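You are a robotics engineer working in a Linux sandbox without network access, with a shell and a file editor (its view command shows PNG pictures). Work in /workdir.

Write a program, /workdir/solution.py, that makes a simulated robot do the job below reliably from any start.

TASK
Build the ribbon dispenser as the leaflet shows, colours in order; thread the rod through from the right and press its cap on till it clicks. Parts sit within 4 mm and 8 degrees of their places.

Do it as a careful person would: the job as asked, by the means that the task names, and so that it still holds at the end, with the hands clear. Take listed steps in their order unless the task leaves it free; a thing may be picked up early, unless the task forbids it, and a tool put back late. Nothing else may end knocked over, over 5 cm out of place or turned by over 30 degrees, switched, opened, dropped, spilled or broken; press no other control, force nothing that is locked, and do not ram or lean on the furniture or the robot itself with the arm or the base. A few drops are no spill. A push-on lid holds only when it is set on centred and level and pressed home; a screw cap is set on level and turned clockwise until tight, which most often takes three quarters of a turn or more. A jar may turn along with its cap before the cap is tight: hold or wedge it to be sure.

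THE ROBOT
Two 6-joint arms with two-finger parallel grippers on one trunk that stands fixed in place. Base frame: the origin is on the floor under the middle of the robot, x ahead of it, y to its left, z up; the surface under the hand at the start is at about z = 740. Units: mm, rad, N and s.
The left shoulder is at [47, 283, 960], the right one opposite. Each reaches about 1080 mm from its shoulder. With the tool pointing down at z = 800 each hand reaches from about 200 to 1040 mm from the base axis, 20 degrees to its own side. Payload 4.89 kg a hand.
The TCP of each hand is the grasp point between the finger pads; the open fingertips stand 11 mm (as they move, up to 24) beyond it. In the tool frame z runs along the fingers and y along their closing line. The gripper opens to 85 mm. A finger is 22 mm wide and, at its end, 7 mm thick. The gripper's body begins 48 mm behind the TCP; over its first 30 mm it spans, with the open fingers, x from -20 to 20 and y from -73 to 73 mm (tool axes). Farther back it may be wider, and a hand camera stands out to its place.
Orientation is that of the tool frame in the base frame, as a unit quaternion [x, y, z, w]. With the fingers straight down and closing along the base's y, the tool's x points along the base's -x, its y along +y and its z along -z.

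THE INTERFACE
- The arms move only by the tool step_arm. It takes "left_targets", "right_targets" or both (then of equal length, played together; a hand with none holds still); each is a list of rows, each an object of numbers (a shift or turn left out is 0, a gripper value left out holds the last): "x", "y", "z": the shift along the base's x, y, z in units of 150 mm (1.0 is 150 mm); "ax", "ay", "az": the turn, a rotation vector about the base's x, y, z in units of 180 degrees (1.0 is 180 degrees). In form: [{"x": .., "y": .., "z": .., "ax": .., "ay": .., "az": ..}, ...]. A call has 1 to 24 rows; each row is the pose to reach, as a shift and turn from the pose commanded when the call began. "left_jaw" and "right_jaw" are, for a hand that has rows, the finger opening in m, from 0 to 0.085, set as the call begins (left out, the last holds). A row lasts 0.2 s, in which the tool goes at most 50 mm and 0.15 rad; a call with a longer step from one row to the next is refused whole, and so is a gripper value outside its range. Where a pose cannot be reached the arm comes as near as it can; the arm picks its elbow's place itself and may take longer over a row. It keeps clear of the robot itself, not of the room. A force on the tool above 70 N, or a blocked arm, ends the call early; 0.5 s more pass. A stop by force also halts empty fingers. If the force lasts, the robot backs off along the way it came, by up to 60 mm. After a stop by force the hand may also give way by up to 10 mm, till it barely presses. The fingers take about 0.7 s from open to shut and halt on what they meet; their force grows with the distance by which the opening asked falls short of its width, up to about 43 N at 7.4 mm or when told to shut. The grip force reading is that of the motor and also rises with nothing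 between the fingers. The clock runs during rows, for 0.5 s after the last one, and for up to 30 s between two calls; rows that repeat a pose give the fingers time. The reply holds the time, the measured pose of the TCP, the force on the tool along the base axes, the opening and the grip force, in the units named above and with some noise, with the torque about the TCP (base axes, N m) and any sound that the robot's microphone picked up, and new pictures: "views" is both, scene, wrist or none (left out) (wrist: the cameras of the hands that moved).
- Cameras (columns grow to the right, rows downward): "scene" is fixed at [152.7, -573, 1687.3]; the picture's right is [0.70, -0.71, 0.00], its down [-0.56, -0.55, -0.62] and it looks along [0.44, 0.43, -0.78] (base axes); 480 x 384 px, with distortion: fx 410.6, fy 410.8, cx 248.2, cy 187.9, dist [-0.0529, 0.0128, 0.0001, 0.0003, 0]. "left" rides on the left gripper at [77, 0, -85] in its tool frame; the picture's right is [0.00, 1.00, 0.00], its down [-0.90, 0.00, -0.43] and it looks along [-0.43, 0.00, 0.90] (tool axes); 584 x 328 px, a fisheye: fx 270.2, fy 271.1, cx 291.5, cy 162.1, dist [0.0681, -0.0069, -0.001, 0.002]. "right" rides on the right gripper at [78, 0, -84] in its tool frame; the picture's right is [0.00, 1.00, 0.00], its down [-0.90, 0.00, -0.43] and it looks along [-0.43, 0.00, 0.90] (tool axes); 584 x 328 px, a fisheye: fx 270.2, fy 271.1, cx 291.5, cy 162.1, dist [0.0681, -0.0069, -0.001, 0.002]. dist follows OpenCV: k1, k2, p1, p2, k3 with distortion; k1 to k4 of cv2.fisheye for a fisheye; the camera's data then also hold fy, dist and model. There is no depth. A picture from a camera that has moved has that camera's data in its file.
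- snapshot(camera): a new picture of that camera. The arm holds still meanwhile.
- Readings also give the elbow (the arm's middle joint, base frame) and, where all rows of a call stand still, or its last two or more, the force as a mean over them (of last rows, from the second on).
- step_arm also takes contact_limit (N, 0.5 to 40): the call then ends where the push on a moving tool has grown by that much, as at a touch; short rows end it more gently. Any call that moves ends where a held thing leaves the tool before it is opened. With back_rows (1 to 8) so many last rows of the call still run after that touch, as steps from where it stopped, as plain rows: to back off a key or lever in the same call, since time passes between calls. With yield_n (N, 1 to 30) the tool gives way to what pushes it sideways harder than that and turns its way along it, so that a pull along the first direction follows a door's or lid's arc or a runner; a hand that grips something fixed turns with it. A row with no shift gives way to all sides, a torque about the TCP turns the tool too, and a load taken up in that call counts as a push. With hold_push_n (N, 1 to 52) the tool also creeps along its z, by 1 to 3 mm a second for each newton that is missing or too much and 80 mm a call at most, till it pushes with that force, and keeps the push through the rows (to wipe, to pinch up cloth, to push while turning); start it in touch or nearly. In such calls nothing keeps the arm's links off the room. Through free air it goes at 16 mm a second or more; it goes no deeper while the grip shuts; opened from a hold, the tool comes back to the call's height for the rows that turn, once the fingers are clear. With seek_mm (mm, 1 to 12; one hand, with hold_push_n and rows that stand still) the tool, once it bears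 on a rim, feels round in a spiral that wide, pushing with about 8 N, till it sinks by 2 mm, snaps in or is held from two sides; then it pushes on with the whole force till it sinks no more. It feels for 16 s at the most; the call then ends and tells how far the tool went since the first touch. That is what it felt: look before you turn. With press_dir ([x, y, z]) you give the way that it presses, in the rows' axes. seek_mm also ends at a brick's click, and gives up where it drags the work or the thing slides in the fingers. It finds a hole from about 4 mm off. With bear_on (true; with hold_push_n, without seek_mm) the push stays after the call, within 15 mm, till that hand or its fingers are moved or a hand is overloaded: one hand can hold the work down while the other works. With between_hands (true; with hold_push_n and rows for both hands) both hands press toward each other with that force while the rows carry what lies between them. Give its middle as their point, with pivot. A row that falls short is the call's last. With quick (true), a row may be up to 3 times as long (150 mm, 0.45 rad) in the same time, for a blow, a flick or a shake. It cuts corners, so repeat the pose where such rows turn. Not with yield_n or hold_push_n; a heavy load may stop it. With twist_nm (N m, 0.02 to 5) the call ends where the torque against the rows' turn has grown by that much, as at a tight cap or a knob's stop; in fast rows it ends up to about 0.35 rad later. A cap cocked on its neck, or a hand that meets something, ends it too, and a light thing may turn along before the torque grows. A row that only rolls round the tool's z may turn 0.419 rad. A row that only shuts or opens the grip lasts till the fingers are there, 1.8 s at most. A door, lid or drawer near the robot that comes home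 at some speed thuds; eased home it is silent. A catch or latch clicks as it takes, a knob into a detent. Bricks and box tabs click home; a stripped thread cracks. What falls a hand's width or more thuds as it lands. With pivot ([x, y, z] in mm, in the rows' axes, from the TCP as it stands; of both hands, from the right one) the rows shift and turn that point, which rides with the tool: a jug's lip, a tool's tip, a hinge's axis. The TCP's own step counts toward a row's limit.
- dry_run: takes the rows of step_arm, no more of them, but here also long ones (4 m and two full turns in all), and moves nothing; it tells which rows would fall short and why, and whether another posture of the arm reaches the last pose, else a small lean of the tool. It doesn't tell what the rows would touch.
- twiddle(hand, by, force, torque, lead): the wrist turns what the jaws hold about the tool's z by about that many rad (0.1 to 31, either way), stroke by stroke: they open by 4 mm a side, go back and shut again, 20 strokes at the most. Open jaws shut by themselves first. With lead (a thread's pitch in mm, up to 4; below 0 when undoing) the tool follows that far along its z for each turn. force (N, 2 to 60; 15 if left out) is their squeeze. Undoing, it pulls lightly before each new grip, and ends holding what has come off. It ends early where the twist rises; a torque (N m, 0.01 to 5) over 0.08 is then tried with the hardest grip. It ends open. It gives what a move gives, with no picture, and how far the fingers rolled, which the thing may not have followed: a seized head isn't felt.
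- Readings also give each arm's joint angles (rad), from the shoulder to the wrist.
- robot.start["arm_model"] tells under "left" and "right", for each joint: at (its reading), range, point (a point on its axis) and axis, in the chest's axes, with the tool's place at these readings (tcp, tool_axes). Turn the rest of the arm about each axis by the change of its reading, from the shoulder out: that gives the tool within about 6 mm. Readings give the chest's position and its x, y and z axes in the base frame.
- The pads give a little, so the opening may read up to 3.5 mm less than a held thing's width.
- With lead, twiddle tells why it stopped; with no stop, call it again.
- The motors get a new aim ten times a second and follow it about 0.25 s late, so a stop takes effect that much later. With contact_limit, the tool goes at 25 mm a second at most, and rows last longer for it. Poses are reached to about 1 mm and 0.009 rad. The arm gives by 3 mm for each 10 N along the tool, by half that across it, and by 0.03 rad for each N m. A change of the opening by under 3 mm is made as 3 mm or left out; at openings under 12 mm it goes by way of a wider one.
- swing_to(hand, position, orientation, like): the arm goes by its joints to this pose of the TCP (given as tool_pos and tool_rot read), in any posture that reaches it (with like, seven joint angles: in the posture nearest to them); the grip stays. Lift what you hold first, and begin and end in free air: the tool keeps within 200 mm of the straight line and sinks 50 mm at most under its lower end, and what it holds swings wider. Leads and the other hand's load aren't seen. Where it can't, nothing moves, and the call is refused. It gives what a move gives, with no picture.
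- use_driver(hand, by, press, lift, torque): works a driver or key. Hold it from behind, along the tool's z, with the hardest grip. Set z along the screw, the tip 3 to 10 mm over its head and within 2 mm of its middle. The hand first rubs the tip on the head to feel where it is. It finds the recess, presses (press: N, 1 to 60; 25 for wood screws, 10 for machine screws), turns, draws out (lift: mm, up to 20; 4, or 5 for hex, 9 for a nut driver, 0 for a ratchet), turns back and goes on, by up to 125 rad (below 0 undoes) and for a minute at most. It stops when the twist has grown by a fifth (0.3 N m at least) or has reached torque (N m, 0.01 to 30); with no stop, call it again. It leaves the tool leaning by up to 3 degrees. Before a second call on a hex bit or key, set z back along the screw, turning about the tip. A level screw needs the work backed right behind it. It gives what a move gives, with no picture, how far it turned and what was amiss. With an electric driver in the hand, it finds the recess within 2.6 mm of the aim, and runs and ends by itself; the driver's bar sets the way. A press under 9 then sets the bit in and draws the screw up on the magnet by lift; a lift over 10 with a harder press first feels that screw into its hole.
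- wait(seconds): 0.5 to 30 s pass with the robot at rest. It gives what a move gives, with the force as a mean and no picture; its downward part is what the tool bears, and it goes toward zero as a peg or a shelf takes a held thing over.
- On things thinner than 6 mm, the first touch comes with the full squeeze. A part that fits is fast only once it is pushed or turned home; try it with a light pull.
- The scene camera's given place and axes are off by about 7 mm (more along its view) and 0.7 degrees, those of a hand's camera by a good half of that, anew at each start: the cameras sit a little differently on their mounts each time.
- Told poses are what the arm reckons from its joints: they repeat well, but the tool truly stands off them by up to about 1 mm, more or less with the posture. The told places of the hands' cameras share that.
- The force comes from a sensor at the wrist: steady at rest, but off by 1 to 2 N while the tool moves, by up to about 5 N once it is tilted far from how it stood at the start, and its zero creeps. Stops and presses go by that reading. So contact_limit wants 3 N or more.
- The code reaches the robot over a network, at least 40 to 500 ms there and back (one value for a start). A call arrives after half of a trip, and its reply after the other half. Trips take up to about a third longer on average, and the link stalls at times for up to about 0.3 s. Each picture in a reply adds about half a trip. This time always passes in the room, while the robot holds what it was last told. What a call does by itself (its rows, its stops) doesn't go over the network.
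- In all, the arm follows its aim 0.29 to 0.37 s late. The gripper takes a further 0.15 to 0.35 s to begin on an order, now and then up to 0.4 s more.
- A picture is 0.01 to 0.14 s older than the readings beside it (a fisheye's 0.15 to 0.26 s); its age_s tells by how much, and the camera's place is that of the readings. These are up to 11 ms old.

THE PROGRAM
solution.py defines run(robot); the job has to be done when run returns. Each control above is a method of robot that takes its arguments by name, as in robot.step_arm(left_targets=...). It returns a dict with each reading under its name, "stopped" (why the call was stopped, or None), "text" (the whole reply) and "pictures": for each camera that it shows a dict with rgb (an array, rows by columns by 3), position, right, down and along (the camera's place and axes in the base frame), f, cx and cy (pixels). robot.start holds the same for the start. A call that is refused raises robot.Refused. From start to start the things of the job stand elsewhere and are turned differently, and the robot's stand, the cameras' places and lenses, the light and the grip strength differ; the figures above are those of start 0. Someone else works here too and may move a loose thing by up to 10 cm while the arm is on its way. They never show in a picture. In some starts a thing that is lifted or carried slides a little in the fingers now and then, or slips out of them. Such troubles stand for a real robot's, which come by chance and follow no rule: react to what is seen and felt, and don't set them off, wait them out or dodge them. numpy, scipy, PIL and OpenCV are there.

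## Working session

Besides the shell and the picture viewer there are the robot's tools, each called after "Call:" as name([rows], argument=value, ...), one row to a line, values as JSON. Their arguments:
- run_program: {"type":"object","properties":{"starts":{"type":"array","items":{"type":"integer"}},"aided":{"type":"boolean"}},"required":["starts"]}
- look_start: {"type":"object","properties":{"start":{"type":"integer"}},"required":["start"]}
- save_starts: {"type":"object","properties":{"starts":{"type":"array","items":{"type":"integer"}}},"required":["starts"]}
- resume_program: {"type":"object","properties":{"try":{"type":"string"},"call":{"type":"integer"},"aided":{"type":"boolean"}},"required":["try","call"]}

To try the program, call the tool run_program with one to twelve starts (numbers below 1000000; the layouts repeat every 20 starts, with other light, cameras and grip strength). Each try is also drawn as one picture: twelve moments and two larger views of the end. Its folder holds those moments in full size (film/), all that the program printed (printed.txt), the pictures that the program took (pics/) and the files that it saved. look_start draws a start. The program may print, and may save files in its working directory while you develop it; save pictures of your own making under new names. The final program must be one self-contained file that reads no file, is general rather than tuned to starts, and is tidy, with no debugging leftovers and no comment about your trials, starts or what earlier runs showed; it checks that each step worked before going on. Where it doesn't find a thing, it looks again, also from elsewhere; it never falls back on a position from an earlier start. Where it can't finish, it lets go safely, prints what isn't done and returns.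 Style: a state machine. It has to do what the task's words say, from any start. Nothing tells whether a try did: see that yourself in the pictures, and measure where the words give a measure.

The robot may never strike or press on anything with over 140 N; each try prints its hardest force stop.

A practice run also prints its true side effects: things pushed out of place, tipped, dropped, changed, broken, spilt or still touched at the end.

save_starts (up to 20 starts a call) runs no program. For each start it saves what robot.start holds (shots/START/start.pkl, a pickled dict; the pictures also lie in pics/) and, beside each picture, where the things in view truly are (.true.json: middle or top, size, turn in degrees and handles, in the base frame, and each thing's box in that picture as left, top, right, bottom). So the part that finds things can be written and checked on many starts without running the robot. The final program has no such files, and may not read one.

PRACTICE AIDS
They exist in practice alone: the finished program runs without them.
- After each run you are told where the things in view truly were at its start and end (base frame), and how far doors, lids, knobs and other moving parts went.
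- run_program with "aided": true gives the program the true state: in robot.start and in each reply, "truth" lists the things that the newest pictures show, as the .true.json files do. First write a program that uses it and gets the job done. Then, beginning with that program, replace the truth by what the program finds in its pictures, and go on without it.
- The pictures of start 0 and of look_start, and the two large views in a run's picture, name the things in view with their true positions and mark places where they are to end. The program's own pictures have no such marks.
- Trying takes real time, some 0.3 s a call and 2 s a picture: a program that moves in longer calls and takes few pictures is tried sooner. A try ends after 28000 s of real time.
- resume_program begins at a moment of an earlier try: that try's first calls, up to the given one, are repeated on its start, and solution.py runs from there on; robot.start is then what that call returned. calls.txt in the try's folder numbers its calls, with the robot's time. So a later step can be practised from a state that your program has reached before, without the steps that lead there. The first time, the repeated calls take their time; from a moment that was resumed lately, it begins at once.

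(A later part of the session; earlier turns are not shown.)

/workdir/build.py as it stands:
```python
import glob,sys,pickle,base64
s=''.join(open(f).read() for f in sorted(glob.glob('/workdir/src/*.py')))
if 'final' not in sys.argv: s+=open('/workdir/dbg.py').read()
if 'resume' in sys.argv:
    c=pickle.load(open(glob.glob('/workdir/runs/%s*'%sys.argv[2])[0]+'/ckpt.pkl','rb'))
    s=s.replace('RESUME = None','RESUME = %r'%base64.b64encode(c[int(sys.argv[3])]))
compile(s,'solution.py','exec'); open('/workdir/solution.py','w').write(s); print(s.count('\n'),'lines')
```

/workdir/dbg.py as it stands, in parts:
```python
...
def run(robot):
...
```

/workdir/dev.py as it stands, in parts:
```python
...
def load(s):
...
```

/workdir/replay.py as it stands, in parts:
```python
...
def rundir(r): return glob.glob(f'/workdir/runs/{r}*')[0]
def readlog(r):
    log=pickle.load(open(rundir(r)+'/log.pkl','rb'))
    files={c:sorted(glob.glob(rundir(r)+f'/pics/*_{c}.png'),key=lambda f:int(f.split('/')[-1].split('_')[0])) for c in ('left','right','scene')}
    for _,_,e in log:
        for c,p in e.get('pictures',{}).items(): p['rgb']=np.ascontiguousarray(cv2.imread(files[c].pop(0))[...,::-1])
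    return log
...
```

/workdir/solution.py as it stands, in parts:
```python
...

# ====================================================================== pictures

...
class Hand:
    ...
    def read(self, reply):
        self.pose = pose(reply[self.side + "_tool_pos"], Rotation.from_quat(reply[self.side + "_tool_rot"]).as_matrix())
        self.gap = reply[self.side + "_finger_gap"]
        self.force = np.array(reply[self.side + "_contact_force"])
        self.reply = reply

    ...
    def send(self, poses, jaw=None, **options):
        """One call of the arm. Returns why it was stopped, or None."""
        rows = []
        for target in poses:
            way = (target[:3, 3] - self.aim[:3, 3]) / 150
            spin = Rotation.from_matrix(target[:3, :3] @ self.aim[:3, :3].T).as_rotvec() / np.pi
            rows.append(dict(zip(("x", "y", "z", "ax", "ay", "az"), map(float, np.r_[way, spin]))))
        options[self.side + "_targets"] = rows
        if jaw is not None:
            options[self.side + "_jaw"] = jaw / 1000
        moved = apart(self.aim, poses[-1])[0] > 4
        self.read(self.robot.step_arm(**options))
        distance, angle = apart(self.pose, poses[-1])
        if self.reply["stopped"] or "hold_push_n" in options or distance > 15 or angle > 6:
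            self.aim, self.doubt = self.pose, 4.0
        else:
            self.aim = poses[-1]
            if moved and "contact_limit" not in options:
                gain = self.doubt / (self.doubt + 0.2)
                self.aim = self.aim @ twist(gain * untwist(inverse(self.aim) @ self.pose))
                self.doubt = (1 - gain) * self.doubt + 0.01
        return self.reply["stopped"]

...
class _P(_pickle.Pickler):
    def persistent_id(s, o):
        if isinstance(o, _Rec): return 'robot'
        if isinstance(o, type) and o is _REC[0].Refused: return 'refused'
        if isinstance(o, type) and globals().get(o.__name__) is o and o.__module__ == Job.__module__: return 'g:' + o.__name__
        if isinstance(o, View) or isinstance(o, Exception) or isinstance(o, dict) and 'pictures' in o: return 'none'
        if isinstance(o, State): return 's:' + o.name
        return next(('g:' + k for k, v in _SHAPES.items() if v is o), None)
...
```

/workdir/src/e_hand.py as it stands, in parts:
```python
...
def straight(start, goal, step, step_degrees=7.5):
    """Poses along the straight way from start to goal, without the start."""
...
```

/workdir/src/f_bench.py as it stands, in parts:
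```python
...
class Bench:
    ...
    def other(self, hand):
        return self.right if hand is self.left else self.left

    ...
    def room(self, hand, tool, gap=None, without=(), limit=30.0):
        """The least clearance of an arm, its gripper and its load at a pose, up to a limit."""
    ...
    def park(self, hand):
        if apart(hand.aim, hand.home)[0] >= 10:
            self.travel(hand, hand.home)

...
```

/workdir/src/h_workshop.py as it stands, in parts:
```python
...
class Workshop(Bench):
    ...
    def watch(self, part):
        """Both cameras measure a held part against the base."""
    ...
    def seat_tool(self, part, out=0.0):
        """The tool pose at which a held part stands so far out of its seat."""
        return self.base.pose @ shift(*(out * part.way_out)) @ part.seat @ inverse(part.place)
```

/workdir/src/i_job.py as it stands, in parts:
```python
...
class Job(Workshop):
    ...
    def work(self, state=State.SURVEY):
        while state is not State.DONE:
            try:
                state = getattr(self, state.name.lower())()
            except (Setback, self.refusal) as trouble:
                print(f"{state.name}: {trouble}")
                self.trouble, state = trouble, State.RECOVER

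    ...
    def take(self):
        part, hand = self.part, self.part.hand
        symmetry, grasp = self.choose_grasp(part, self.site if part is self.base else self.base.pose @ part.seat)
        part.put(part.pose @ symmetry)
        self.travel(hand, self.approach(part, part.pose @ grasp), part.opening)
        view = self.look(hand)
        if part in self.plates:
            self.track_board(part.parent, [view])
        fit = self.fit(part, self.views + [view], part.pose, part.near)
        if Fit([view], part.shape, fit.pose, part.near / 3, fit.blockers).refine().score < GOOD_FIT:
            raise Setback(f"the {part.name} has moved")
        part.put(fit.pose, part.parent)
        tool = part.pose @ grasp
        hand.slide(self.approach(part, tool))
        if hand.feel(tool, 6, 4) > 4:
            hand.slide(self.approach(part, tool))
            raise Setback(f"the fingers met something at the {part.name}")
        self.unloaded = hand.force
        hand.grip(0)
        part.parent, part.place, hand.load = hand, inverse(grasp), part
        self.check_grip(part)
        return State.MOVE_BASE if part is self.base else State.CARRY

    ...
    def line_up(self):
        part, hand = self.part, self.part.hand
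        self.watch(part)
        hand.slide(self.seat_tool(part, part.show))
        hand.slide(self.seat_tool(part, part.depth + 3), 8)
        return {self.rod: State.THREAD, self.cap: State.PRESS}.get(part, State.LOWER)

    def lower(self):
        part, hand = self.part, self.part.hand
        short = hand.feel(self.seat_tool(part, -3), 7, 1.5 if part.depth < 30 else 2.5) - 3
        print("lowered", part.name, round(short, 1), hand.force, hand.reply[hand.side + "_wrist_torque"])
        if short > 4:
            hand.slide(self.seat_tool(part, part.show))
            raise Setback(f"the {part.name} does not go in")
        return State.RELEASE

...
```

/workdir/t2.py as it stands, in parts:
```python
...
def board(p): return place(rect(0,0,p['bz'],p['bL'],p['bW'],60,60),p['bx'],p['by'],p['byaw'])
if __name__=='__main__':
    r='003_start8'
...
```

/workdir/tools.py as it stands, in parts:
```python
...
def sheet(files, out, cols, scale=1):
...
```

```bash
cd /workdir && sed -i 's/        part.put(part.pose @ symmetry)$/        part.put(part.pose @ symmetry, part.parent)/' src/i_job.py && python build.py && cat > mock.py <<'E'
"""Kinematic dry run of the logic from a run's first checkpoint: python mock.py RUN [call]"""
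import sys,pickle,glob,io,zlib,time,numpy as np,contextlib
from scipy.spatial.transform import Rotation as Rot
def setup(run,call=None):
    ns={'__name__':'sol'}; exec(compile(open('/workdir/solution.py').read(),'solution.py','exec'),ns)
    d=glob.glob(f'/workdir/runs/{run}*')[0]; ck=pickle.load(open(d+'/ckpt.pkl','rb')); log=pickle.load(open(d+'/log.pkl','rb'))
    call=call or min(ck)
    class R:
        offline=True
        class Refused(Exception): pass
        start=log[0][2]; clock=0; pics=0
        def reply(s,**k):
            r={'stopped':None,'text':'','pictures':{},'clock':s.clock}
            for h in ('left','right'):
                r[h+'_tool_pos']=s.p[h][:3,3].tolist(); r[h+'_tool_rot']=Rot.from_matrix(s.p[h][:3,:3]).as_quat().tolist()
                r[h+'_finger_gap']=s.g[h]; r[h+'_contact_force']=[0,0,0]; r[h+'_wrist_torque']=[0,0,0]
            return r
        def wait(s,**k): return s.reply()
        def step_arm(s,**k):
            for h in ('left','right'):
                rows=k.get(h+'_targets')
                if not rows: continue
                assert 1<=len(rows)<=24,len(rows)
                p0=last=s.p[h]
                for r in rows:
                    p=ns['pose'](p0[:3,3]+150*np.array([r[a] for a in 'xyz']),Rot.from_rotvec(np.pi*np.array([r[a] for a in ('ax','ay','az')])).as_matrix()@p0[:3,:3])
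                    dd,aa=ns['apart'](last,p); assert dd<=50 and aa<=8.59,(dd,aa); last=p
                s.p[h]=last; s.clock+=0.2*len(rows)+1
                if h+'_jaw' in k:
                    s.g[h]=k[h+'_jaw']*1000; assert 0<=s.g[h]<=85
                    if s.g[h]==0: s.g[h]=job.part.width
            return s.reply()
    robot=R(); rec=ns['_REC'][0]=ns['_Rec'](robot)
    state,job=ns['_U'](io.BytesIO(zlib.decompress(ck[call]))).load()
    robot.p={h.side:h.aim for h in (job.left,job.right)}; robot.g={h.side:h.gap for h in (job.left,job.right)}
    class V:
        def __init__(s,h): s.tool=h.pose; s.camera=h.camera; s.blockers=[]; robot.pics+=1
    ns['Hand'].look=lambda s:V(s)
    def solved(s,*a,**k): s.score=1; s.count=100; return s
    ns['Fit'].solve=ns['Fit'].refine=ns['Fit'].search=solved
    for c in ('Base','Plate','Roll','Rod','Cap','Guide'): ns[c].guesses=lambda s,*a:[(s.pose,s.near)]
    return ns,job,state,robot,rec
if __name__=='__main__':
    ns,job,state,robot,rec=setup(sys.argv[1],int(sys.argv[2]) if len(sys.argv)>2 and sys.argv[2]!='-v' else None)
    t=time.process_time(); out=io.StringIO()
    try:
        with contextlib.redirect_stdout(out): job.work(state)
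    finally:
        L=out.getvalue().split('\n')
        print('\n'.join(L if '-v' in sys.argv else [l for l in L if ':' in l]))
        print(sys.argv[1],'calls',rec.n,'pics',robot.pics,'clock %.0f cpu %.0f'%(robot.clock,time.process_time()-t))
E
for r in 010_start8 010_start0 010_start3; do python mock.py $r; done
```

```text
1585 lines

010_start8 calls 2 pics 2 clock 7 cpu 1

010_start0 calls 2 pics 2 clock 7 cpu 1

010_start3 calls 2 pics 2 clock 8 cpu 1Traceback (most recent call last):
  File "/workdir/mock.py", line 47, in <module>
    with contextlib.redirect_stdout(out): job.work(state)
                                          ~~~~~~~~^^^^^^^
  File "solution.py", line 1345, in work
    state = getattr(self, state.name.lower())()
  File "solution.py", line 1569, in outer
    b = _io.BytesIO(); _P(b).dump((state, self)); CKPT.setdefault(rec.n, _zlib.compress(b.getvalue()))
                       ~~~~~~~~~~^^^^^^^^^^^^^^^
AttributeError: Can't get local object 'setup.<locals>.V'
Traceback (most recent call last):
  File "/workdir/mock.py", line 47, in <module>
    with contextlib.redirect_stdout(out): job.work(state)
                                          ~~~~~~~~^^^^^^^
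  File "solution.py", line 1345, in work
    state = getattr(self, state.name.lower())()
  File "solution.py", line 1569, in outer
    b = _io.BytesIO(); _P(b).dump((state, self)); CKPT.setdefault(rec.n, _zlib.compress(b.getvalue()))
                       ~~~~~~~~~~^^^^^^^^^^^^^^^
AttributeError: Can't get local object 'setup.<locals>.V'
Traceback (most recent call last):
  File "/workdir/mock.py", line 47, in <module>
    with contextlib.redirect_stdout(out): job.work(state)
                                          ~~~~~~~~^^^^^^^
  File "solution.py", line 1345, in work
    state = getattr(self, state.name.lower())()
  File "solution.py", line 1569, in outer
    b = _io.BytesIO(); _P(b).dump((state, self)); CKPT.setdefault(rec.n, _zlib.compress(b.getvalue()))
                       ~~~~~~~~~~^^^^^^^^^^^^^^^
AttributeError: Can't get local object 'setup.<locals>.V'
```

```bash
cd /workdir && sed -i "s/    class V:/    class V(ns['View']):/" mock.py && for r in 010_start8 010_start0 010_start3; do python mock.py $r 2>&1 | tail -12; done
```

```text
LOCATE: no clear way for the left hand
LOCATE: no clear way for the left hand
LOCATE: no clear way for the left hand
Not done: cap, guide
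010_start8 calls 192 pics 72 clock 492 cpu 18
CARRY: no clear way for the right hand
LOCATE: no clear way for the left hand
LOCATE: no clear way for the left hand
LOCATE: no clear way for the left hand
Not done: cap, guide
010_start0 calls 189 pics 72 clock 481 cpu 16
LOCATE: no clear way for the left hand
LOCATE: no clear way for the left hand
LOCATE: no clear way for the left hand
Not done: cap, guide
010_start3 calls 205 pics 75 clock 524 cpu 13
```

```bash
cd /workdir && python - <<'E'
def sub(f,a,b,n=1):
    s=open(f).read(); assert s.count(a)>=1,(f,a); s=s.replace(a,b) if n==0 else s.replace(a,b,n); open(f,'w').write(s)
sub('src/i_job.py','''        self.watch(part)
''','''        self.watch(part)
        way = straight(hand.aim, self.seat_tool(part), 30)
        if not self.other(hand).load and min(self.room(hand, tool, without=self.things) for tool in way) < 12:
            self.park(self.other(hand))
''')
E
python build.py; for r in 010_start8 010_start0 010_start3; do python mock.py $r -v 2>&1 | grep -v '^ *f\|drawn\|lowered\|^rod\|^cap' | grep -B1 ': \|calls'; done
```

```text
1588 lines
#195 TAKE cap
TAKE: no way to take the cap
--
#197 TAKE cap
TAKE: no way to take the cap
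--
#199 TAKE cap
TAKE: no way to take the cap
--
#199 GIVE_UP cap
Not done: cap, guide

010_start8 calls 199 pics 78 clock 516 cpu 22
#89 CARRY white roll
CARRY: no clear way for the right hand
--

010_start0 calls 226 pics 85 clock 574 cpu 20

010_start3 calls 244 pics 88 clock 626 cpu 20
```

Call:
run_program(starts=[3,0], aided=true)

```text
start 3: the program ran to its end; ended at 399 s after 169 calls; force stops 1, the hardest at 77 N; side effects: dispenser roll white is still touched; picture: runs/011_start3/film.png
truly, at the start (base frame, mm): dispenser base middle [754.0, -77.0, 758.0], turned 70.0 degrees; end plate middle [774.0, 282.0, 776.0], turned -82.0 degrees; end plate middle [782.0, 222.0, 776.0], turned -82.0 degrees; plywood divider middle [854.0, 293.0, 773.0], turned -82.0 degrees; plywood divider middle [861.0, 239.0, 773.0], turned -82.0 degrees; plywood divider middle [868.0, 186.0, 773.0], turned -82.0 degrees; plywood divider middle [875.0, 132.0, 773.0], turned -82.0 degrees; taped ribbon roll middle [683.0, -500.0, 763.0], turned 89.0 degrees; taped ribbon roll middle [758.0, -326.0, 766.0], turned -2.0 degrees; taped ribbon roll middle [820.0, -415.0, 766.0], turned 160.0 degrees; taped ribbon roll middle [684.0, -420.0, 766.0], turned -89.0 degrees; taped ribbon roll middle [913.0, -229.0, 752.0], turned 142.0 degrees; headed rod middle [596.0, -379.0, 768.0], turned -89.0 degrees; ribbon guide middle [648.0, 280.0, 767.0], turned -50.0 degrees; rod cap middle [757.0, 152.0, 764.0], turned 17.0 degrees; ribbon board middle [698.0, -375.0, 755.0], turned -89.0 degrees
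truly, at the end (base frame, mm): dispenser base middle [661.0, -60.0, 758.0], turned -89.0 degrees; end plate middle [668.0, 22.0, 784.0], turned -89.0 degrees; end plate middle [670.0, -140.0, 784.0], turned -89.0 degrees; plywood divider middle [669.0, -108.0, 781.0], turned -89.0 degrees; plywood divider middle [669.0, -77.0, 781.0], turned -89.0 degrees; plywood divider middle [669.0, -44.0, 781.0], turned -89.0 degrees; plywood divider middle [668.0, -12.0, 781.0], turned -89.0 degrees; taped ribbon roll middle [677.0, -150.0, 839.0], turned 133.0 degrees; taped ribbon roll middle [758.0, -326.0, 766.0], turned -2.0 degrees; taped ribbon roll middle [820.0, -415.0, 766.0], turned 160.0 degrees; taped ribbon roll middle [681.0, -349.0, 766.0], turned -87.0 degrees; taped ribbon roll middle [913.0, -229.0, 752.0], turned 142.0 degrees; headed rod middle [596.0, -379.0, 768.0], turned -89.0 degrees; ribbon guide middle [648.0, 280.0, 767.0], turned -50.0 degrees; rod cap middle [757.0, 152.0, 764.0], turned 17.0 degrees; ribbon board middle [698.0, -375.0, 755.0], turned -89.0 degrees
ider
     f31 #132 base v2 sc 0.76 n459 d[-0.2, -0.0, 0.0] r[0.0, 0.0, 0.1] err [-0.2, -0.6, 0.0] tilt 0 dyaw 0.2
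     f32 #132 divider v2 sc 0.85 n97 d[-0.3, 0.5, 0.5] r[-0.1, -0.0, 0.2] err [0.1, -0.7, -0.1] tilt 0 dyaw 0.5
#134 LOWER divider
lowered divider 0.3 [-2.1  1.2  7.1] [-0.01, -0.1, 0.01]
#135 RELEASE divider
#137 VERIFY divider
     f33 #139 base v2 sc 0.73 n464 d[0.4, 0.1, 0.0] r[0.0, 0.0, -0.2] err [-0.1, -1.0, 0.0] tilt 0 dyaw -0.0
     f34 #139 divider v2 sc 0.74 n138 d[-1.2, -0.2, 0.4] r[-0.2, 1.0, -0.1] err [-0.2, -0.3, 0.7] tilt 0 dyaw -0.1
#139 LOCATE divider
#139 TAKE divider
     f35 #141 board v1 sc 0.90 n121 d[-0.0, -0.2, 0.0] r[0.0, 0.0, 0.0] err [-1.0, -0.2, 0.0] tilt 0 dyaw -0.5
     f36 #141 divider v1 sc 0.94 n54 d[-0.2, 0.0, 0.0] r[0.0, 0.0, 0.0] err [-1.2, -0.9, 0.2] tilt 0 dyaw -0.5
#144 CARRY divider
drawn 0.3 [ 0.2 -0.2 -0.5] 4.0
#147 LINE_UP divider
     f37 #150 base v2 sc 0.75 n474 d[-0.6, -0.3, 0.0] r[0.0, 0.0, 0.1] err [-0.4, -0.4, 0.0] tilt 0 dyaw 0.1
     f38 #150 divider v2 sc 0.86 n97 d[-0.1, 0.6, 0.2] r[-0.1, -0.1, 0.1] err [-0.3, -0.7, 0.5] tilt 0 dyaw -0.2
#152 LOWER divider
lowered divider 0.3 [ 1.  -0.3  6.3] [-0.07, -0.05, 0.02]
#153 RELEASE divider
#155 VERIFY divider
     f39 #157 base v2 sc 0.72 n509 d[0.5, 0.2, 0.0] r[0.0, 0.0, -0.1] err [-0.2, -0.9, 0.0] tilt 0 dyaw 0.0
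     f40 #157 divider v2 sc 0.79 n101 d[-0.6, 0.1, 0.1] r[0.2, 0.3, -0.2] err [-0.2, -0.5, 0.3] tilt 0 dyaw -0.2
#157 LOCATE white roll
     f41 #161 roll v2 sc 0.67 n370 d[-1.1, 4.9, 5.9] r[24.3, 1.0, 0.8] err [-0.1, 0.9, 2.4] tilt 25
#161 TAKE white roll
     f42 #163 roll v3 sc 0.67 n547 d[0.7, -0.2, 0.4] r[-0.0, -0.4, -0.0] err [0.5, 1.1, 3.0] tilt 25
#166 CARRY white roll
drawn 0.6 [-0.3  0.1 -0.8] 56.3
   #169 stopped in row 11 (left hand): the force on the tool passed its limit at 77 N (the readings are from after the stop) (hand on the other arm); the comm []
CARRY: the right arm did not get through (stopped in row 11 (left hand): the force on the tool passed its limit at 77 N (the readings are from after the stop) (hand on the other arm); the commanded pose is now the measured one)
#169 RECOVER white roll
#169 LINE_UP white roll
LINE_UP: no clear way for the left hand
#169 RECOVER white roll
#169 LINE_UP white roll
LINE_UP: no clear way for the left hand
#169 RECOVER white roll
#169 GIVE_UP white roll
Not done: white roll, green roll, red roll, yellow roll, purple roll, rod, cap, guide
END calls 169 real 328 cpu 55 clock 398.8

start 0: the program ran to its end; ended at 788 s after 336 calls; force stops 0; side effects: none; picture: runs/011_start0/film.png
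truly, at the start (base frame, mm): dispenser base middle [592.0, -64.0, 758.0], turned -110.0 degrees; end plate middle [632.0, 324.0, 776.0], turned -94.0 degrees; end plate middle [627.0, 263.0, 776.0], turned -94.0 degrees; plywood divider middle [712.0, 318.0, 773.0], turned -94.0 degrees; plywood divider middle [707.0, 264.0, 773.0], turned -94.0 degrees; plywood divider middle [703.0, 210.0, 773.0], turned -94.0 degrees; plywood divider middle [699.0, 156.0, 773.0], turned -94.0 degrees; taped ribbon roll middle [703.0, -273.0, 763.0], turned 11.0 degrees; taped ribbon roll middle [546.0, -296.0, 766.0], turned -168.0 degrees; taped ribbon roll middle [439.0, -217.0, 759.0], turned 5.0 degrees; taped ribbon roll middle [556.0, -377.0, 766.0], turned 170.0 degrees; taped ribbon roll middle [662.0, -538.0, 752.0], turned -49.0 degrees; headed rod middle [463.0, -363.0, 768.0], turned -92.0 degrees; ribbon guide middle [508.0, 196.0, 767.0], turned 86.0 degrees; rod cap middle [642.0, 215.0, 764.0], turned 139.0 degrees; ribbon board middle [565.0, -358.0, 755.0], turned -88.0 degrees
truly, at the end (base frame, mm): dispenser base middle [591.0, -64.0, 758.0], turned -110.0 degrees; end plate middle [626.0, 10.0, 784.0], turned -110.0 degrees; end plate middle [571.0, -144.0, 784.0], turned -110.0 degrees; plywood divider middle [583.0, -112.0, 781.0], turned -110.0 degrees; plywood divider middle [593.0, -82.0, 781.0], turned -110.0 degrees; plywood divider middle [604.0, -52.0, 781.0], turned -110.0 degrees; plywood divider middle [615.0, -22.0, 781.0], turned -110.0 degrees; taped ribbon roll middle [621.0, -7.0, 790.0], turned -20.0 degrees; taped ribbon roll middle [610.0, -37.0, 790.0], turned 160.0 degrees; taped ribbon roll middle [598.0, -67.0, 790.0],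 turned 160.0 degrees; taped ribbon roll middle [588.0, -97.0, 790.0], turned -20.0 degrees; taped ribbon roll middle [578.0, -127.0, 790.0], turned 160.0 degrees; headed rod middle [597.0, -70.0, 789.0], turned -128.0 degrees; ribbon guide middle [552.0, -50.0, 775.0], turned 70.0 degrees; rod cap middle [631.0, 23.0, 790.0], turned 160.0 degrees; ribbon board middle [565.0, -358.0, 755.0], turned -88.0 degrees
173.2, 804.5]
right_tool_rot: [-0.547, 0.785, 0.168, 0.238]
right_contact_force: [0.2, -6.6, 1.6]
right_wrist_torque: [0.18, 0.23, 0.28]
right_finger_gap: 22.1
right_finger_force: 42.8
right_joint angles: [-0.031, 0.459, 0.0, 2.251, 2.915, 1.012, -1.19]
right_elbow: [248.1, -418.9, 1340.9]
left joints allow a turn about the tool's z of: [4.189, -1.745]
chest position: [0.0, 0.3, 960.1]
chest axes: [[1.0, 0.0, 0.0], [0.0, 1.0, -0.0001], [0.0, 0.0001, 1.0]]
cap -8.0 clock: 722.7
left_tool_pos: [635.7, 35.2, 806.1]
left_tool_rot: [-0.517, 0.735, -0.253, -0.358]
left_contact_force: [4.3, 6.1, 3.4]
left_mean force: [3.99, 6.01, 3.45]
left_wrist_torque: [0.27, 0.1, -0.17]
left_finger_gap: 21.6
left_finger_force: 42.9
left_joint angles: [0.11, 0.761, 0.0, 1.621, 2.093, 0.698, 1.199]
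left_elbow: [350.0, 381.0, 1267.9]
right_tool_pos: [560.1, -173.2, 804.5]
right_tool_rot: [-0.547, 0.785, 0.167, 0.237]
right_contact_force: [0.2, -6.4, 1.7]
right_mean force: [0.31, -6.41, 1.69]
right_wrist_torque: [0.14, 0.25, 0.29]
right_finger_gap: 22.1
right_finger_force: 42.7
right_joint angles: [-0.031, 0.459, 0.0, 2.251, 2.915, 1.012, -1.19]
right_elbow: [248.1, -418.9, 1340.9]
left joints allow a turn about the tool's z of: [4.189, -1.745]
chest position: [0.0, 0.3, 960.1]
chest axes: [[1.0, 0.0, 0.0], [0.0, 1.0, -0.0001], [0.0, 0.0001, 1.0]]
#312 LOCATE guide
     f76 #316 guide v2 sc 0.70 n727 d[-1.2, -1.6, 0.4] r[-0.5, -0.3, 1.9] err [-0.2, 0.1, 0.4] tilt 0 dyaw -0.1
     f77 #316 guide v2 sc 0.44 n553 d[-0.8, -1.7, 3.4] r[1.7, 1.7, -0.4] err [8.7, 0.0, -9.1] tilt 0 dyaw -0.3
     f78 #316 guide v2 sc 0.36 n760 d[-0.8, -0.7, -2.5] r[2.1, -2.5, -2.0] err [-6.1, 0.7, -5.9] tilt 0 dyaw 0.4
#316 TAKE guide
     f79 #318 guide v3 sc 0.72 n1089 d[0.0, 0.2, -0.1] r[0.4, -0.1, -0.0] err [-0.1, 0.1, 0.3] tilt 0 dyaw -0.1
#321 CARRY guide
drawn 0.5 [-0.5  0.2 -1.8] 36.0
#324 LINE_UP guide
     f80 #327 base v2 sc 0.68 n253 d[1.0, 0.1, 0.0] r[0.0, 0.0, 0.0] err [0.1, -0.6, -0.0] tilt 0 dyaw -0.0
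     f81 #327 guide v2 sc 0.72 n482 d[0.3, -1.0, 0.1] r[-0.3, 0.1, 0.0] err [-0.2, -0.7, -0.3] tilt 1 dyaw 0.2
#329 LOWER guide
lowered guide 0.4 [-0.9 -0.1  1.7] [-0.02, -0.07, 0.14]
#330 RELEASE guide
#332 VERIFY guide
     f82 #334 base v2 sc 0.77 n294 d[0.1, 0.0, 0.0] r[0.0, 0.0, 0.1] err [0.1, -0.7, -0.0] tilt 0 dyaw 0.1
     f83 #334 guide v2 sc 0.66 n608 d[-0.4, 0.4, -0.1] r[2.5, -0.0, -0.2] err [-0.5, 0.1, -0.1] tilt 0 dyaw -0.1
#334 INSPECT 
END calls 336 real 653 cpu 85 clock 787.8
```

```bash
cd /workdir && grep -v "^left\|^right\|^chest" runs/011_start0/printed.txt | sed -n '/LOCATE white/,/LOCATE guide/p' | grep -v "base v2\|RELEASE\|VERIFY\|LOWER\|LINE_UP\|TAKE\|CARRY" | cut -c1-200; python - <<'E'
from replay import *
np.set_printoptions(precision=1,suppress=True,linewidth=200)
log=pickle.load(open(rundir('011_start0')+'/log.pkl','rb'))
for c in range(300,313):
    n,k,e=log[c]
    print(c,{a:(b if 'targets' not in a else len(b)) for a,b in k.items()},e['left_tool_pos'],e['left_contact_force'],e['right_tool_pos'],e['right_contact_force'],e['stopped'] and e['stopped'][:40],[x for x in e if x not in log[0][2]])
E
```

```text
#139 LOCATE white roll
     f38 #144 roll v2 sc 0.66 n382 d[-5.2, -1.1, 12.2] r[-0.3, 23.9, -0.7] err [-2.2, -0.1, 1.7] tilt 25
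     f39 #146 roll v3 sc 0.66 n560 d[0.2, -0.1, 0.9] r[0.3, -0.2, -0.0] err [-1.8, 0.2, 2.6] tilt 25
drawn 0.7 [ 0.   0.6 -1.1] 56.4
     f41 #155 roll v2 sc 0.61 n209 d[-1.1, 0.1, 0.0] r[0.9, -1.9, 0.0] err [-0.9, -1.4, 0.6] tilt 91
lowered white roll 1.7 [ 1.7 -2.2  3.2] [0.13, 0.23, 0.21]
     f43 #163 roll v2 sc 0.72 n159 d[0.3, -0.6, 0.3] r[0.2, -1.3, -0.8] err [-0.5, -0.2, 0.8] tilt 90
#163 LOCATE green roll
     f44 #167 roll v2 sc 0.96 n297 d[0.6, -0.2, -0.5] r[-0.3, -0.6, 0.0] err [-1.4, -0.2, -0.0] tilt 0
     f45 #169 roll v3 sc 0.94 n418 d[0.1, -0.1, 0.6] r[0.2, 0.4, 0.0] err [-1.3, -0.2, 0.6] tilt 0
drawn 0.2 [ 0.3  0.5 -1.2] 56.4
     f47 #178 roll v2 sc 0.70 n205 d[1.5, 0.1, 0.4] r[0.5, -0.9, 0.0] err [-0.8, -0.3, 0.8] tilt 90
lowered green roll 1.6 [ 1.6 -2.2  2.6] [0.16, 0.19, 0.21]
     f49 #186 roll v2 sc 0.76 n167 d[-0.2, -0.7, 0.3] r[-1.3, 0.9, -0.5] err [-0.3, -0.2, 0.3] tilt 90
#186 LOCATE red roll
     f50 #190 roll v2 sc 0.89 n327 d[-0.8, -2.7, 6.0] r[-14.0, -1.1, 0.1] err [-1.8, 0.3, -0.5] tilt 14
     f51 #192 roll v3 sc 0.89 n486 d[0.2, 0.1, 0.7] r[-0.3, -0.0, 0.0] err [-1.6, 0.4, 0.2] tilt 14
drawn 0.3 [ 0.1 -0.2 -0.6] 56.9
     f53 #202 roll v2 sc 0.64 n206 d[1.1, 0.2, 1.3] r[-0.5, -1.0, -0.0] err [-1.0, -0.9, 0.3] tilt 89
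lowered red roll 1.6 [ 2.  -2.7  2.6] [0.21, 0.21, 0.23]
     f55 #210 roll v2 sc 0.78 n167 d[0.7, 0.2, 0.3] r[-1.8, -0.6, -0.0] err [-1.0, -0.1, 1.2] tilt 90
#210 LOCATE yellow roll
     f56 #214 roll v2 sc 0.95 n296 d[0.7, -0.9, -1.5] r[-0.2, -0.4, -0.0] err [-1.3, 0.1, -1.0] tilt 0
     f57 #216 roll v3 sc 0.94 n420 d[-0.1, 0.0, 0.6] r[-0.2, 0.2, -0.0] err [-1.3, 0.2, -0.4] tilt 0
drawn -0.1 [ 0.2  0.  -1.3] 56.4
     f59 #226 roll v2 sc 0.70 n199 d[1.1, 0.1, 1.9] r[-0.6, -0.3, -0.0] err [-0.7, -1.5, 0.9] tilt 90
lowered yellow roll 1.3 [ 2.1 -2.2  3. ] [0.21, 0.21, 0.24]
     f61 #234 roll v2 sc 0.77 n164 d[0.6, 0.4, 0.2] r[-0.5, -0.2, 0.7] err [-0.1, -0.3, 1.1] tilt 90
#234 LOCATE purple roll
     f62 #238 roll v2 sc 0.91 n360 d[0.9, 0.5, -0.1] r[-0.2, -0.6, -0.0] err [-1.1, 0.5, 0.4] tilt 0
     f63 #240 roll v3 sc 0.89 n508 d[0.1, 0.1, 0.3] r[0.1, -0.1, -0.0] err [-1.0, 0.4, 0.7] tilt 0
drawn 0.0 [-0.7 -0.7 -1.2] 56.4
     f65 #250 roll v2 sc 0.74 n204 d[0.6, 0.0, 0.9] r[-0.2, -0.5, 0.0] err [-1.2, -1.2, 0.9] tilt 89
lowered purple roll 1.5 [ 2.2 -2.2  3.2] [0.18, 0.2, 0.22]
     f67 #258 roll v2 sc 0.75 n141 d[0.9, -0.3, 1.1] r[-0.8, 0.7, -0.3] err [-0.6, -0.4, 1.4] tilt 90
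#258 LOCATE rod
     f68 #262 rod v2 sc 0.48 n417 d[2.0, -0.3, -1.0] r[0.0, 0.1, 0.3] err [-1.8, 0.6, -0.9] tilt 90
     f69 #264 rod v3 sc 0.54 n585 d[-0.9, 0.5, -0.3] r[-0.0, -0.3, -0.2] err [-1.0, 1.6, -1.6] tilt 90
drawn -0.0 [-0.4 -0.2 -0.6] 22.1
     f71 #273 rod v2 sc 0.52 n290 d[0.8, 0.0, 1.0] r[-0.0, 0.5, 0.3] err [-0.8, 0.1, 1.0] tilt 90
#276 THREAD rod
rod 170 -0.1 [ 1.  -2.9  0.9] [0.27, 0.17, 0.27]
rod 153 0.3 [ 0.6 -2.8  1.4] [0.21, 0.16, 0.23]
rod 136 0.2 [ 1.7 -2.6  0.9] [0.21, 0.25, 0.25]
rod 119 0.3 [ 2.1 -2.7  1.4] [0.18, 0.31, 0.3]
rod 102 -0.2 [ 1.1 -3.   0.4] [0.33, 0.18, 0.26]
rod 85 0.2 [ 1.5 -3.2  1.6] [0.22, 0.23, 0.24]
rod 68 0.5 [ 1.4 -2.8  1.1] [0.25, 0.24, 0.28]
rod 51 0.3 [ 2.1 -2.8  1.3] [0.2, 0.3, 0.26]
rod 34 -0.1 [ 0.7 -2.8  0.8] [0.24, 0.11, 0.17]
rod 17 -0.2 [ 1.4 -2.6  0.8] [0.23, 0.18, 0.21]
rod 0 0.0 [ 0.8 -3.3  1.8] [0.17, 0.2, 0.22]
#287 LOCATE cap
     f72 #291 cap v2 sc 0.85 n78 d[0.9, 1.1, -2.2] r[0.0, 0.0, 0.0] err [0.9, 0.1, -2.2] tilt 0
     f73 #293 cap v3 sc 0.83 n112 d[0.1, -0.0, -0.1] r[0.0, 0.0, 0.0] err [1.0, 0.0, -2.3] tilt 0
drawn 0.8 [ 0.2  0.7 -0.9] 21.6
     f75 #301 cap v2 sc 0.80 n25 d[1.2, -0.0, 1.6] r[-0.0, 2.7, -0.0] err [0.3, 0.1, -0.8] tilt 90
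#303 PRESS cap
   #305 stopped in row 6 (left hand): the force on the tool changed by as much as was asked; the commanded pose now lies on the row's line, as far along as th ['heard: snap']
cap -2.5 clock: 719.7
heard: snap
stopped in row 6 (left hand): the force on the tool changed by as much as was asked; the commanded pose now lies on the row's line, as far along as the tool got
cap -4.0 clock: 721.7
cap -8.0 clock: 722.7
#312 LOCATE guide
300 {'views': 'wrist', 'right_targets': 2} [648.8, 68.3, 803.9] [0.6, -2.3, 1.6] [561.4, -169.5, 804.3] [1.3, -3.0, 2.0] None ['left_mean force', 'right_mean force', "right joints allow a turn about the tool's z of"]
301 {'views': 'wrist', 'left_targets': 2} [648.8, 68.3, 803.9] [0.3, -2.1, 1.4] [561.4, -169.5, 804.3] [1.4, -2.6, 1.8] None ['left_mean force', 'right_mean force', "left joints allow a turn about the tool's z of"]
302 {'left_targets': 1} [648.1, 67.5, 806.1] [0.4, -2.4, 1.0] [561.4, -169.5, 804.3] [1.5, -2.9, 1.7] None ["left joints allow a turn about the tool's z of"]
303 {'left_targets': 2} [642.8, 55.3, 806.4] [1.0, -2.1, 1.5] [561.4, -169.5, 804.3] [1.3, -2.8, 1.5] None ["left joints allow a turn about the tool's z of"]
304 {'contact_limit': 5, 'left_targets': 20} [637.5, 38.9, 805.8] [3.1, 2.1, 1.0] [560.8, -170.5, 804.5] [-0.8, -6.4, 1.1] None ["left joints allow a turn about the tool's z of"]
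305 {'contact_limit': 5, 'left_targets': 6} [636.4, 36.6, 805.9] [1.1, -2.1, 1.9] [560.5, -171.9, 804.2] [1.6, -1.9, 1.0] stopped in row 6 (left hand): the force  ["left joints allow a turn about the tool's z of", 'heard', 'stopped in row 6 (left hand)']
306 {'contact_limit': 15, 'left_targets': 6} [635.7, 35.2, 806.2] [4.1, 5.8, 3.5] [560.1, -173.2, 804.5] [0.2, -6.6, 1.6] None ["left joints allow a turn about the tool's z of"]
307 {'contact_limit': 30, 'left_targets': 1} [635.7, 35.2, 806.1] [4.3, 6.1, 3.4] [560.1, -173.2, 804.5] [0.2, -6.4, 1.7] None ['left_mean force', 'right_mean force', "left joints allow a turn about the tool's z of"]
308 {'views': 'wrist', 'left_targets': 2} [635.6, 35.2, 806.1] [3.4, 6.0, 3.4] [560.1, -173.2, 804.5] [0.3, -6.3, 1.5] None ['left_mean force', 'right_mean force', "left joints allow a turn about the tool's z of"]
309 {'left_targets': 6, 'left_jaw': 0.04} [634.9, 32.9, 806.3] [2.1, 0.1, 1.6] [560.4, -172.1, 804.3] [1.9, -2.4, 1.4] None ['left_mean force', 'right_mean force', "left joints allow a turn about the tool's z of"]
310 {'left_targets': 4} [634.6, 31.8, 866.0] [0.7, -2.4, 1.3] [560.3, -172.1, 804.3] [1.6, -2.2, 1.5] None ["left joints allow a turn about the tool's z of"]
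311 {'right_targets': 6, 'right_jaw': 0.04} [634.6, 31.8, 865.8] [0.7, -2.5, 1.3] [560.3, -172.1, 804.3] [1.7, -2.4, 1.1] None ['left_mean force', 'right_mean force', "right joints allow a turn about the tool's z of"]
312 {'right_targets': 4} [634.6, 31.8, 865.8] [0.5, -2.9, 1.1] [560.2, -172.1, 864.4] [1.7, -2.5, 1.4] None ["right joints allow a turn about the tool's z of"]
```

View /workdir/runs/011_start0/film.png

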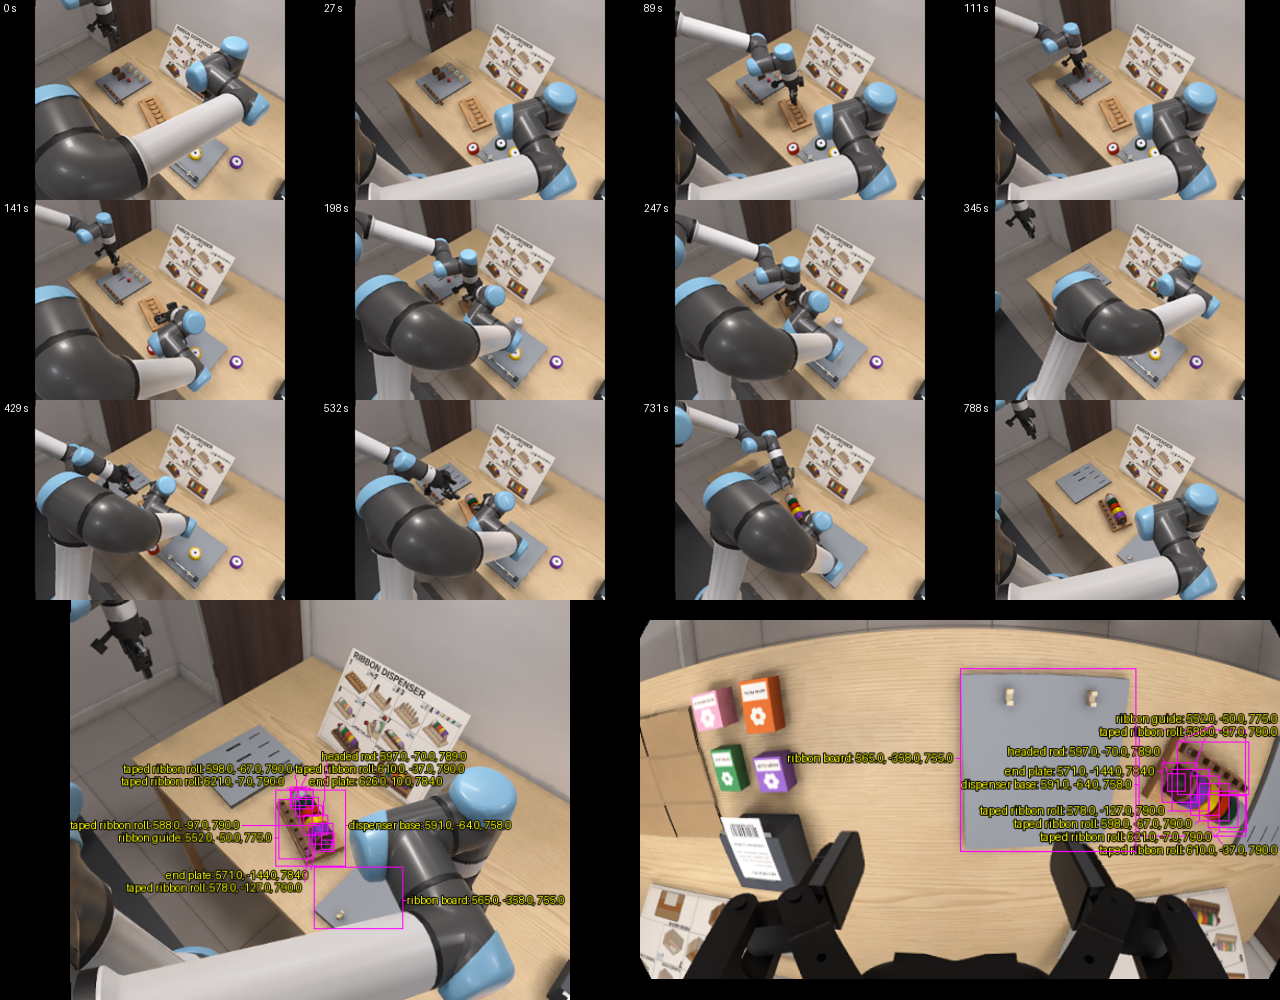

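```bash
cd /workdir
python - <<'E'
from replay import *
np.set_printoptions(precision=1,suppress=True,linewidth=200)
log=readlog('011_start3')
for c in range(157,170):
    n,k,e=log[c]
    print(c,{a:(b if 'targets' not in a else len(b)) for a,b in k.items()},e['left_tool_pos'],e['right_tool_pos'],e['right_tool_rot'],e['right_elbow'],[t['centre'] for t in e.get('truth',[]) if 'roll' in t['name'] and abs(t['centre'][0]-683)<9])
print(log[169][2]['text'])
im=cv2.imread('runs/011_start3/film.png')[...,::-1]
sheet([im[600:]],'v/a.png',1)
E
```

```text
157 {'views': 'wrist', 'right_targets': 2} [665.5, -134.6, 865.4] [667.3, -190.1, 918.5] [0.653, -0.653, -0.271, -0.271] [245.9, -436.0, 1341.9] [[683.0, -500.0, 763.0], [684.0, -420.0, 766.0]]
158 {'right_targets': 19, 'right_jaw': 0.085} [665.5, -134.5, 865.5] [691.8, -511.6, 893.6] [0.382, 0.922, -0.027, 0.065] [230.0, -471.0, 1346.1] [[683.0, -500.0, 763.0], [684.0, -420.0, 766.0]]
159 {'views': 'wrist', 'right_targets': 2} [665.5, -134.6, 865.4] [691.7, -511.3, 893.4] [0.38, 0.922, -0.028, 0.065] [230.0, -471.0, 1346.1] [[683.0, -500.0, 763.0], [684.0, -420.0, 766.0]]
160 {'right_targets': 13, 'right_jaw': 0.085} [665.5, -134.6, 865.5] [692.3, -496.2, 892.8] [-0.382, 0.922, 0.024, 0.063] [227.1, -479.1, 1345.9] [[683.0, -500.0, 763.0], [684.0, -420.0, 766.0]]
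161 {'views': 'wrist', 'right_targets': 2} [665.5, -134.6, 865.4] [692.2, -496.2, 892.7] [-0.381, 0.922, 0.024, 0.063] [227.1, -479.1, 1345.9] [[683.0, -500.0, 763.0], [684.0, -420.0, 766.0]]
162 {'right_targets': 7, 'right_jaw': 0.074} [665.6, -134.5, 865.4] [700.4, -498.6, 833.4] [-0.526, 0.792, -0.066, -0.303] [354.0, -457.1, 1265.0] [[683.0, -500.0, 763.0], [684.0, -420.0, 766.0]]
163 {'views': 'wrist', 'right_targets': 2} [665.4, -134.7, 865.4] [700.4, -498.7, 833.4] [-0.525, 0.793, -0.065, -0.302] [354.0, -457.1, 1265.0] [[683.0, -500.0, 763.0], [684.0, -420.0, 766.0]]
164 {'right_targets': 1} [665.5, -134.6, 865.4] [700.6, -498.2, 833.4] [-0.527, 0.792, -0.06, -0.301] [354.0, -458.1, 1264.1] [[683.0, -500.0, 763.0], [684.0, -420.0, 766.0]]
165 {'contact_limit': 6, 'right_targets': 14} [665.5, -134.5, 865.4] [690.3, -492.9, 779.7] [-0.528, 0.792, -0.061, -0.3] [369.1, -459.0, 1249.2] [[683.0, -500.0, 763.0], [684.0, -420.0, 766.0]]
166 {'right_targets': 6, 'right_jaw': 0.0} [665.5, -134.6, 865.4] [690.4, -492.8, 779.8] [-0.528, 0.792, -0.061, -0.3] [369.1, -459.0, 1249.2] [[683.0, -499.0, 764.0], [684.0, -420.0, 766.0]]
167 {'contact_limit': 3.5, 'right_targets': 6} [665.5, -134.6, 865.4] [690.4, -492.7, 793.5] [-0.528, 0.792, -0.061, -0.3] [363.0, -458.1, 1255.0] [[683.0, -499.0, 778.0], [684.0, -420.0, 766.0]]
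168 {'right_targets': 1} [665.6, -134.6, 865.4] [690.1, -492.9, 805.4] [-0.528, 0.792, -0.061, -0.3] [359.2, -456.9, 1260.0] [[683.0, -499.0, 789.0], [684.0, -420.0, 766.0]]
169 {'right_targets': 12} [666.5, -116.2, 870.6] [679.2, -158.5, 855.1] [-0.625, 0.742, 0.224, 0.093] [298.9, -406.2, 1311.0] [[677.0, -150.0, 839.0], [681.0, -349.0, 766.0]]
clock: 398.8
left_tool_pos: [666.5, -116.2, 870.6]
left_tool_rot: [0.009, 0.999, -0.04, 0.018]
left_contact_force: [-2.4, 6.0, 0.5]
left_wrist_torque: [0.05, -0.11, 0.01]
left_finger_gap: 16.3
left_finger_force: 0.0
left_joint angles: [0.543, 0.831, 0.0, 1.112, 2.014, 1.52, 0.525]
left_elbow: [324.8, 252.0, 1247.0]
right_tool_pos: [679.2, -158.5, 855.1]
right_tool_rot: [-0.625, 0.742, 0.224, 0.093]
right_contact_force: [-0.6, -7.0, -1.4]
right_wrist_torque: [0.17, -0.14, -0.13]
right_finger_gap: 56.3
right_finger_force: 31.9
right_joint angles: [0.03, 0.599, 0.0, 1.592, 2.046, 1.101, -1.407]
right_elbow: [298.9, -406.2, 1311.0]
right hand out of reach, approached as far as the arm can: row 10 (row 10: the arm would meet the other arm; short by 21.0 mm and 0.052 rad)
right joints allow a turn about the tool's z of: [4.363, -1.571]
chest position: [-0.0, -0.1, 960.0]
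chest axes: [[1.0, -0.0001, -0.0001], [0.0001, 1.0, 0.0002], [0.0001, -0.0002, 1.0]]
stops so far: 1, the hardest at 77 N
stopped in row 11 (left hand): the force on the tool passed its limit at 77 N (the readings are from after the stop) (hand on the other arm); the commanded pose is now the measured one
```

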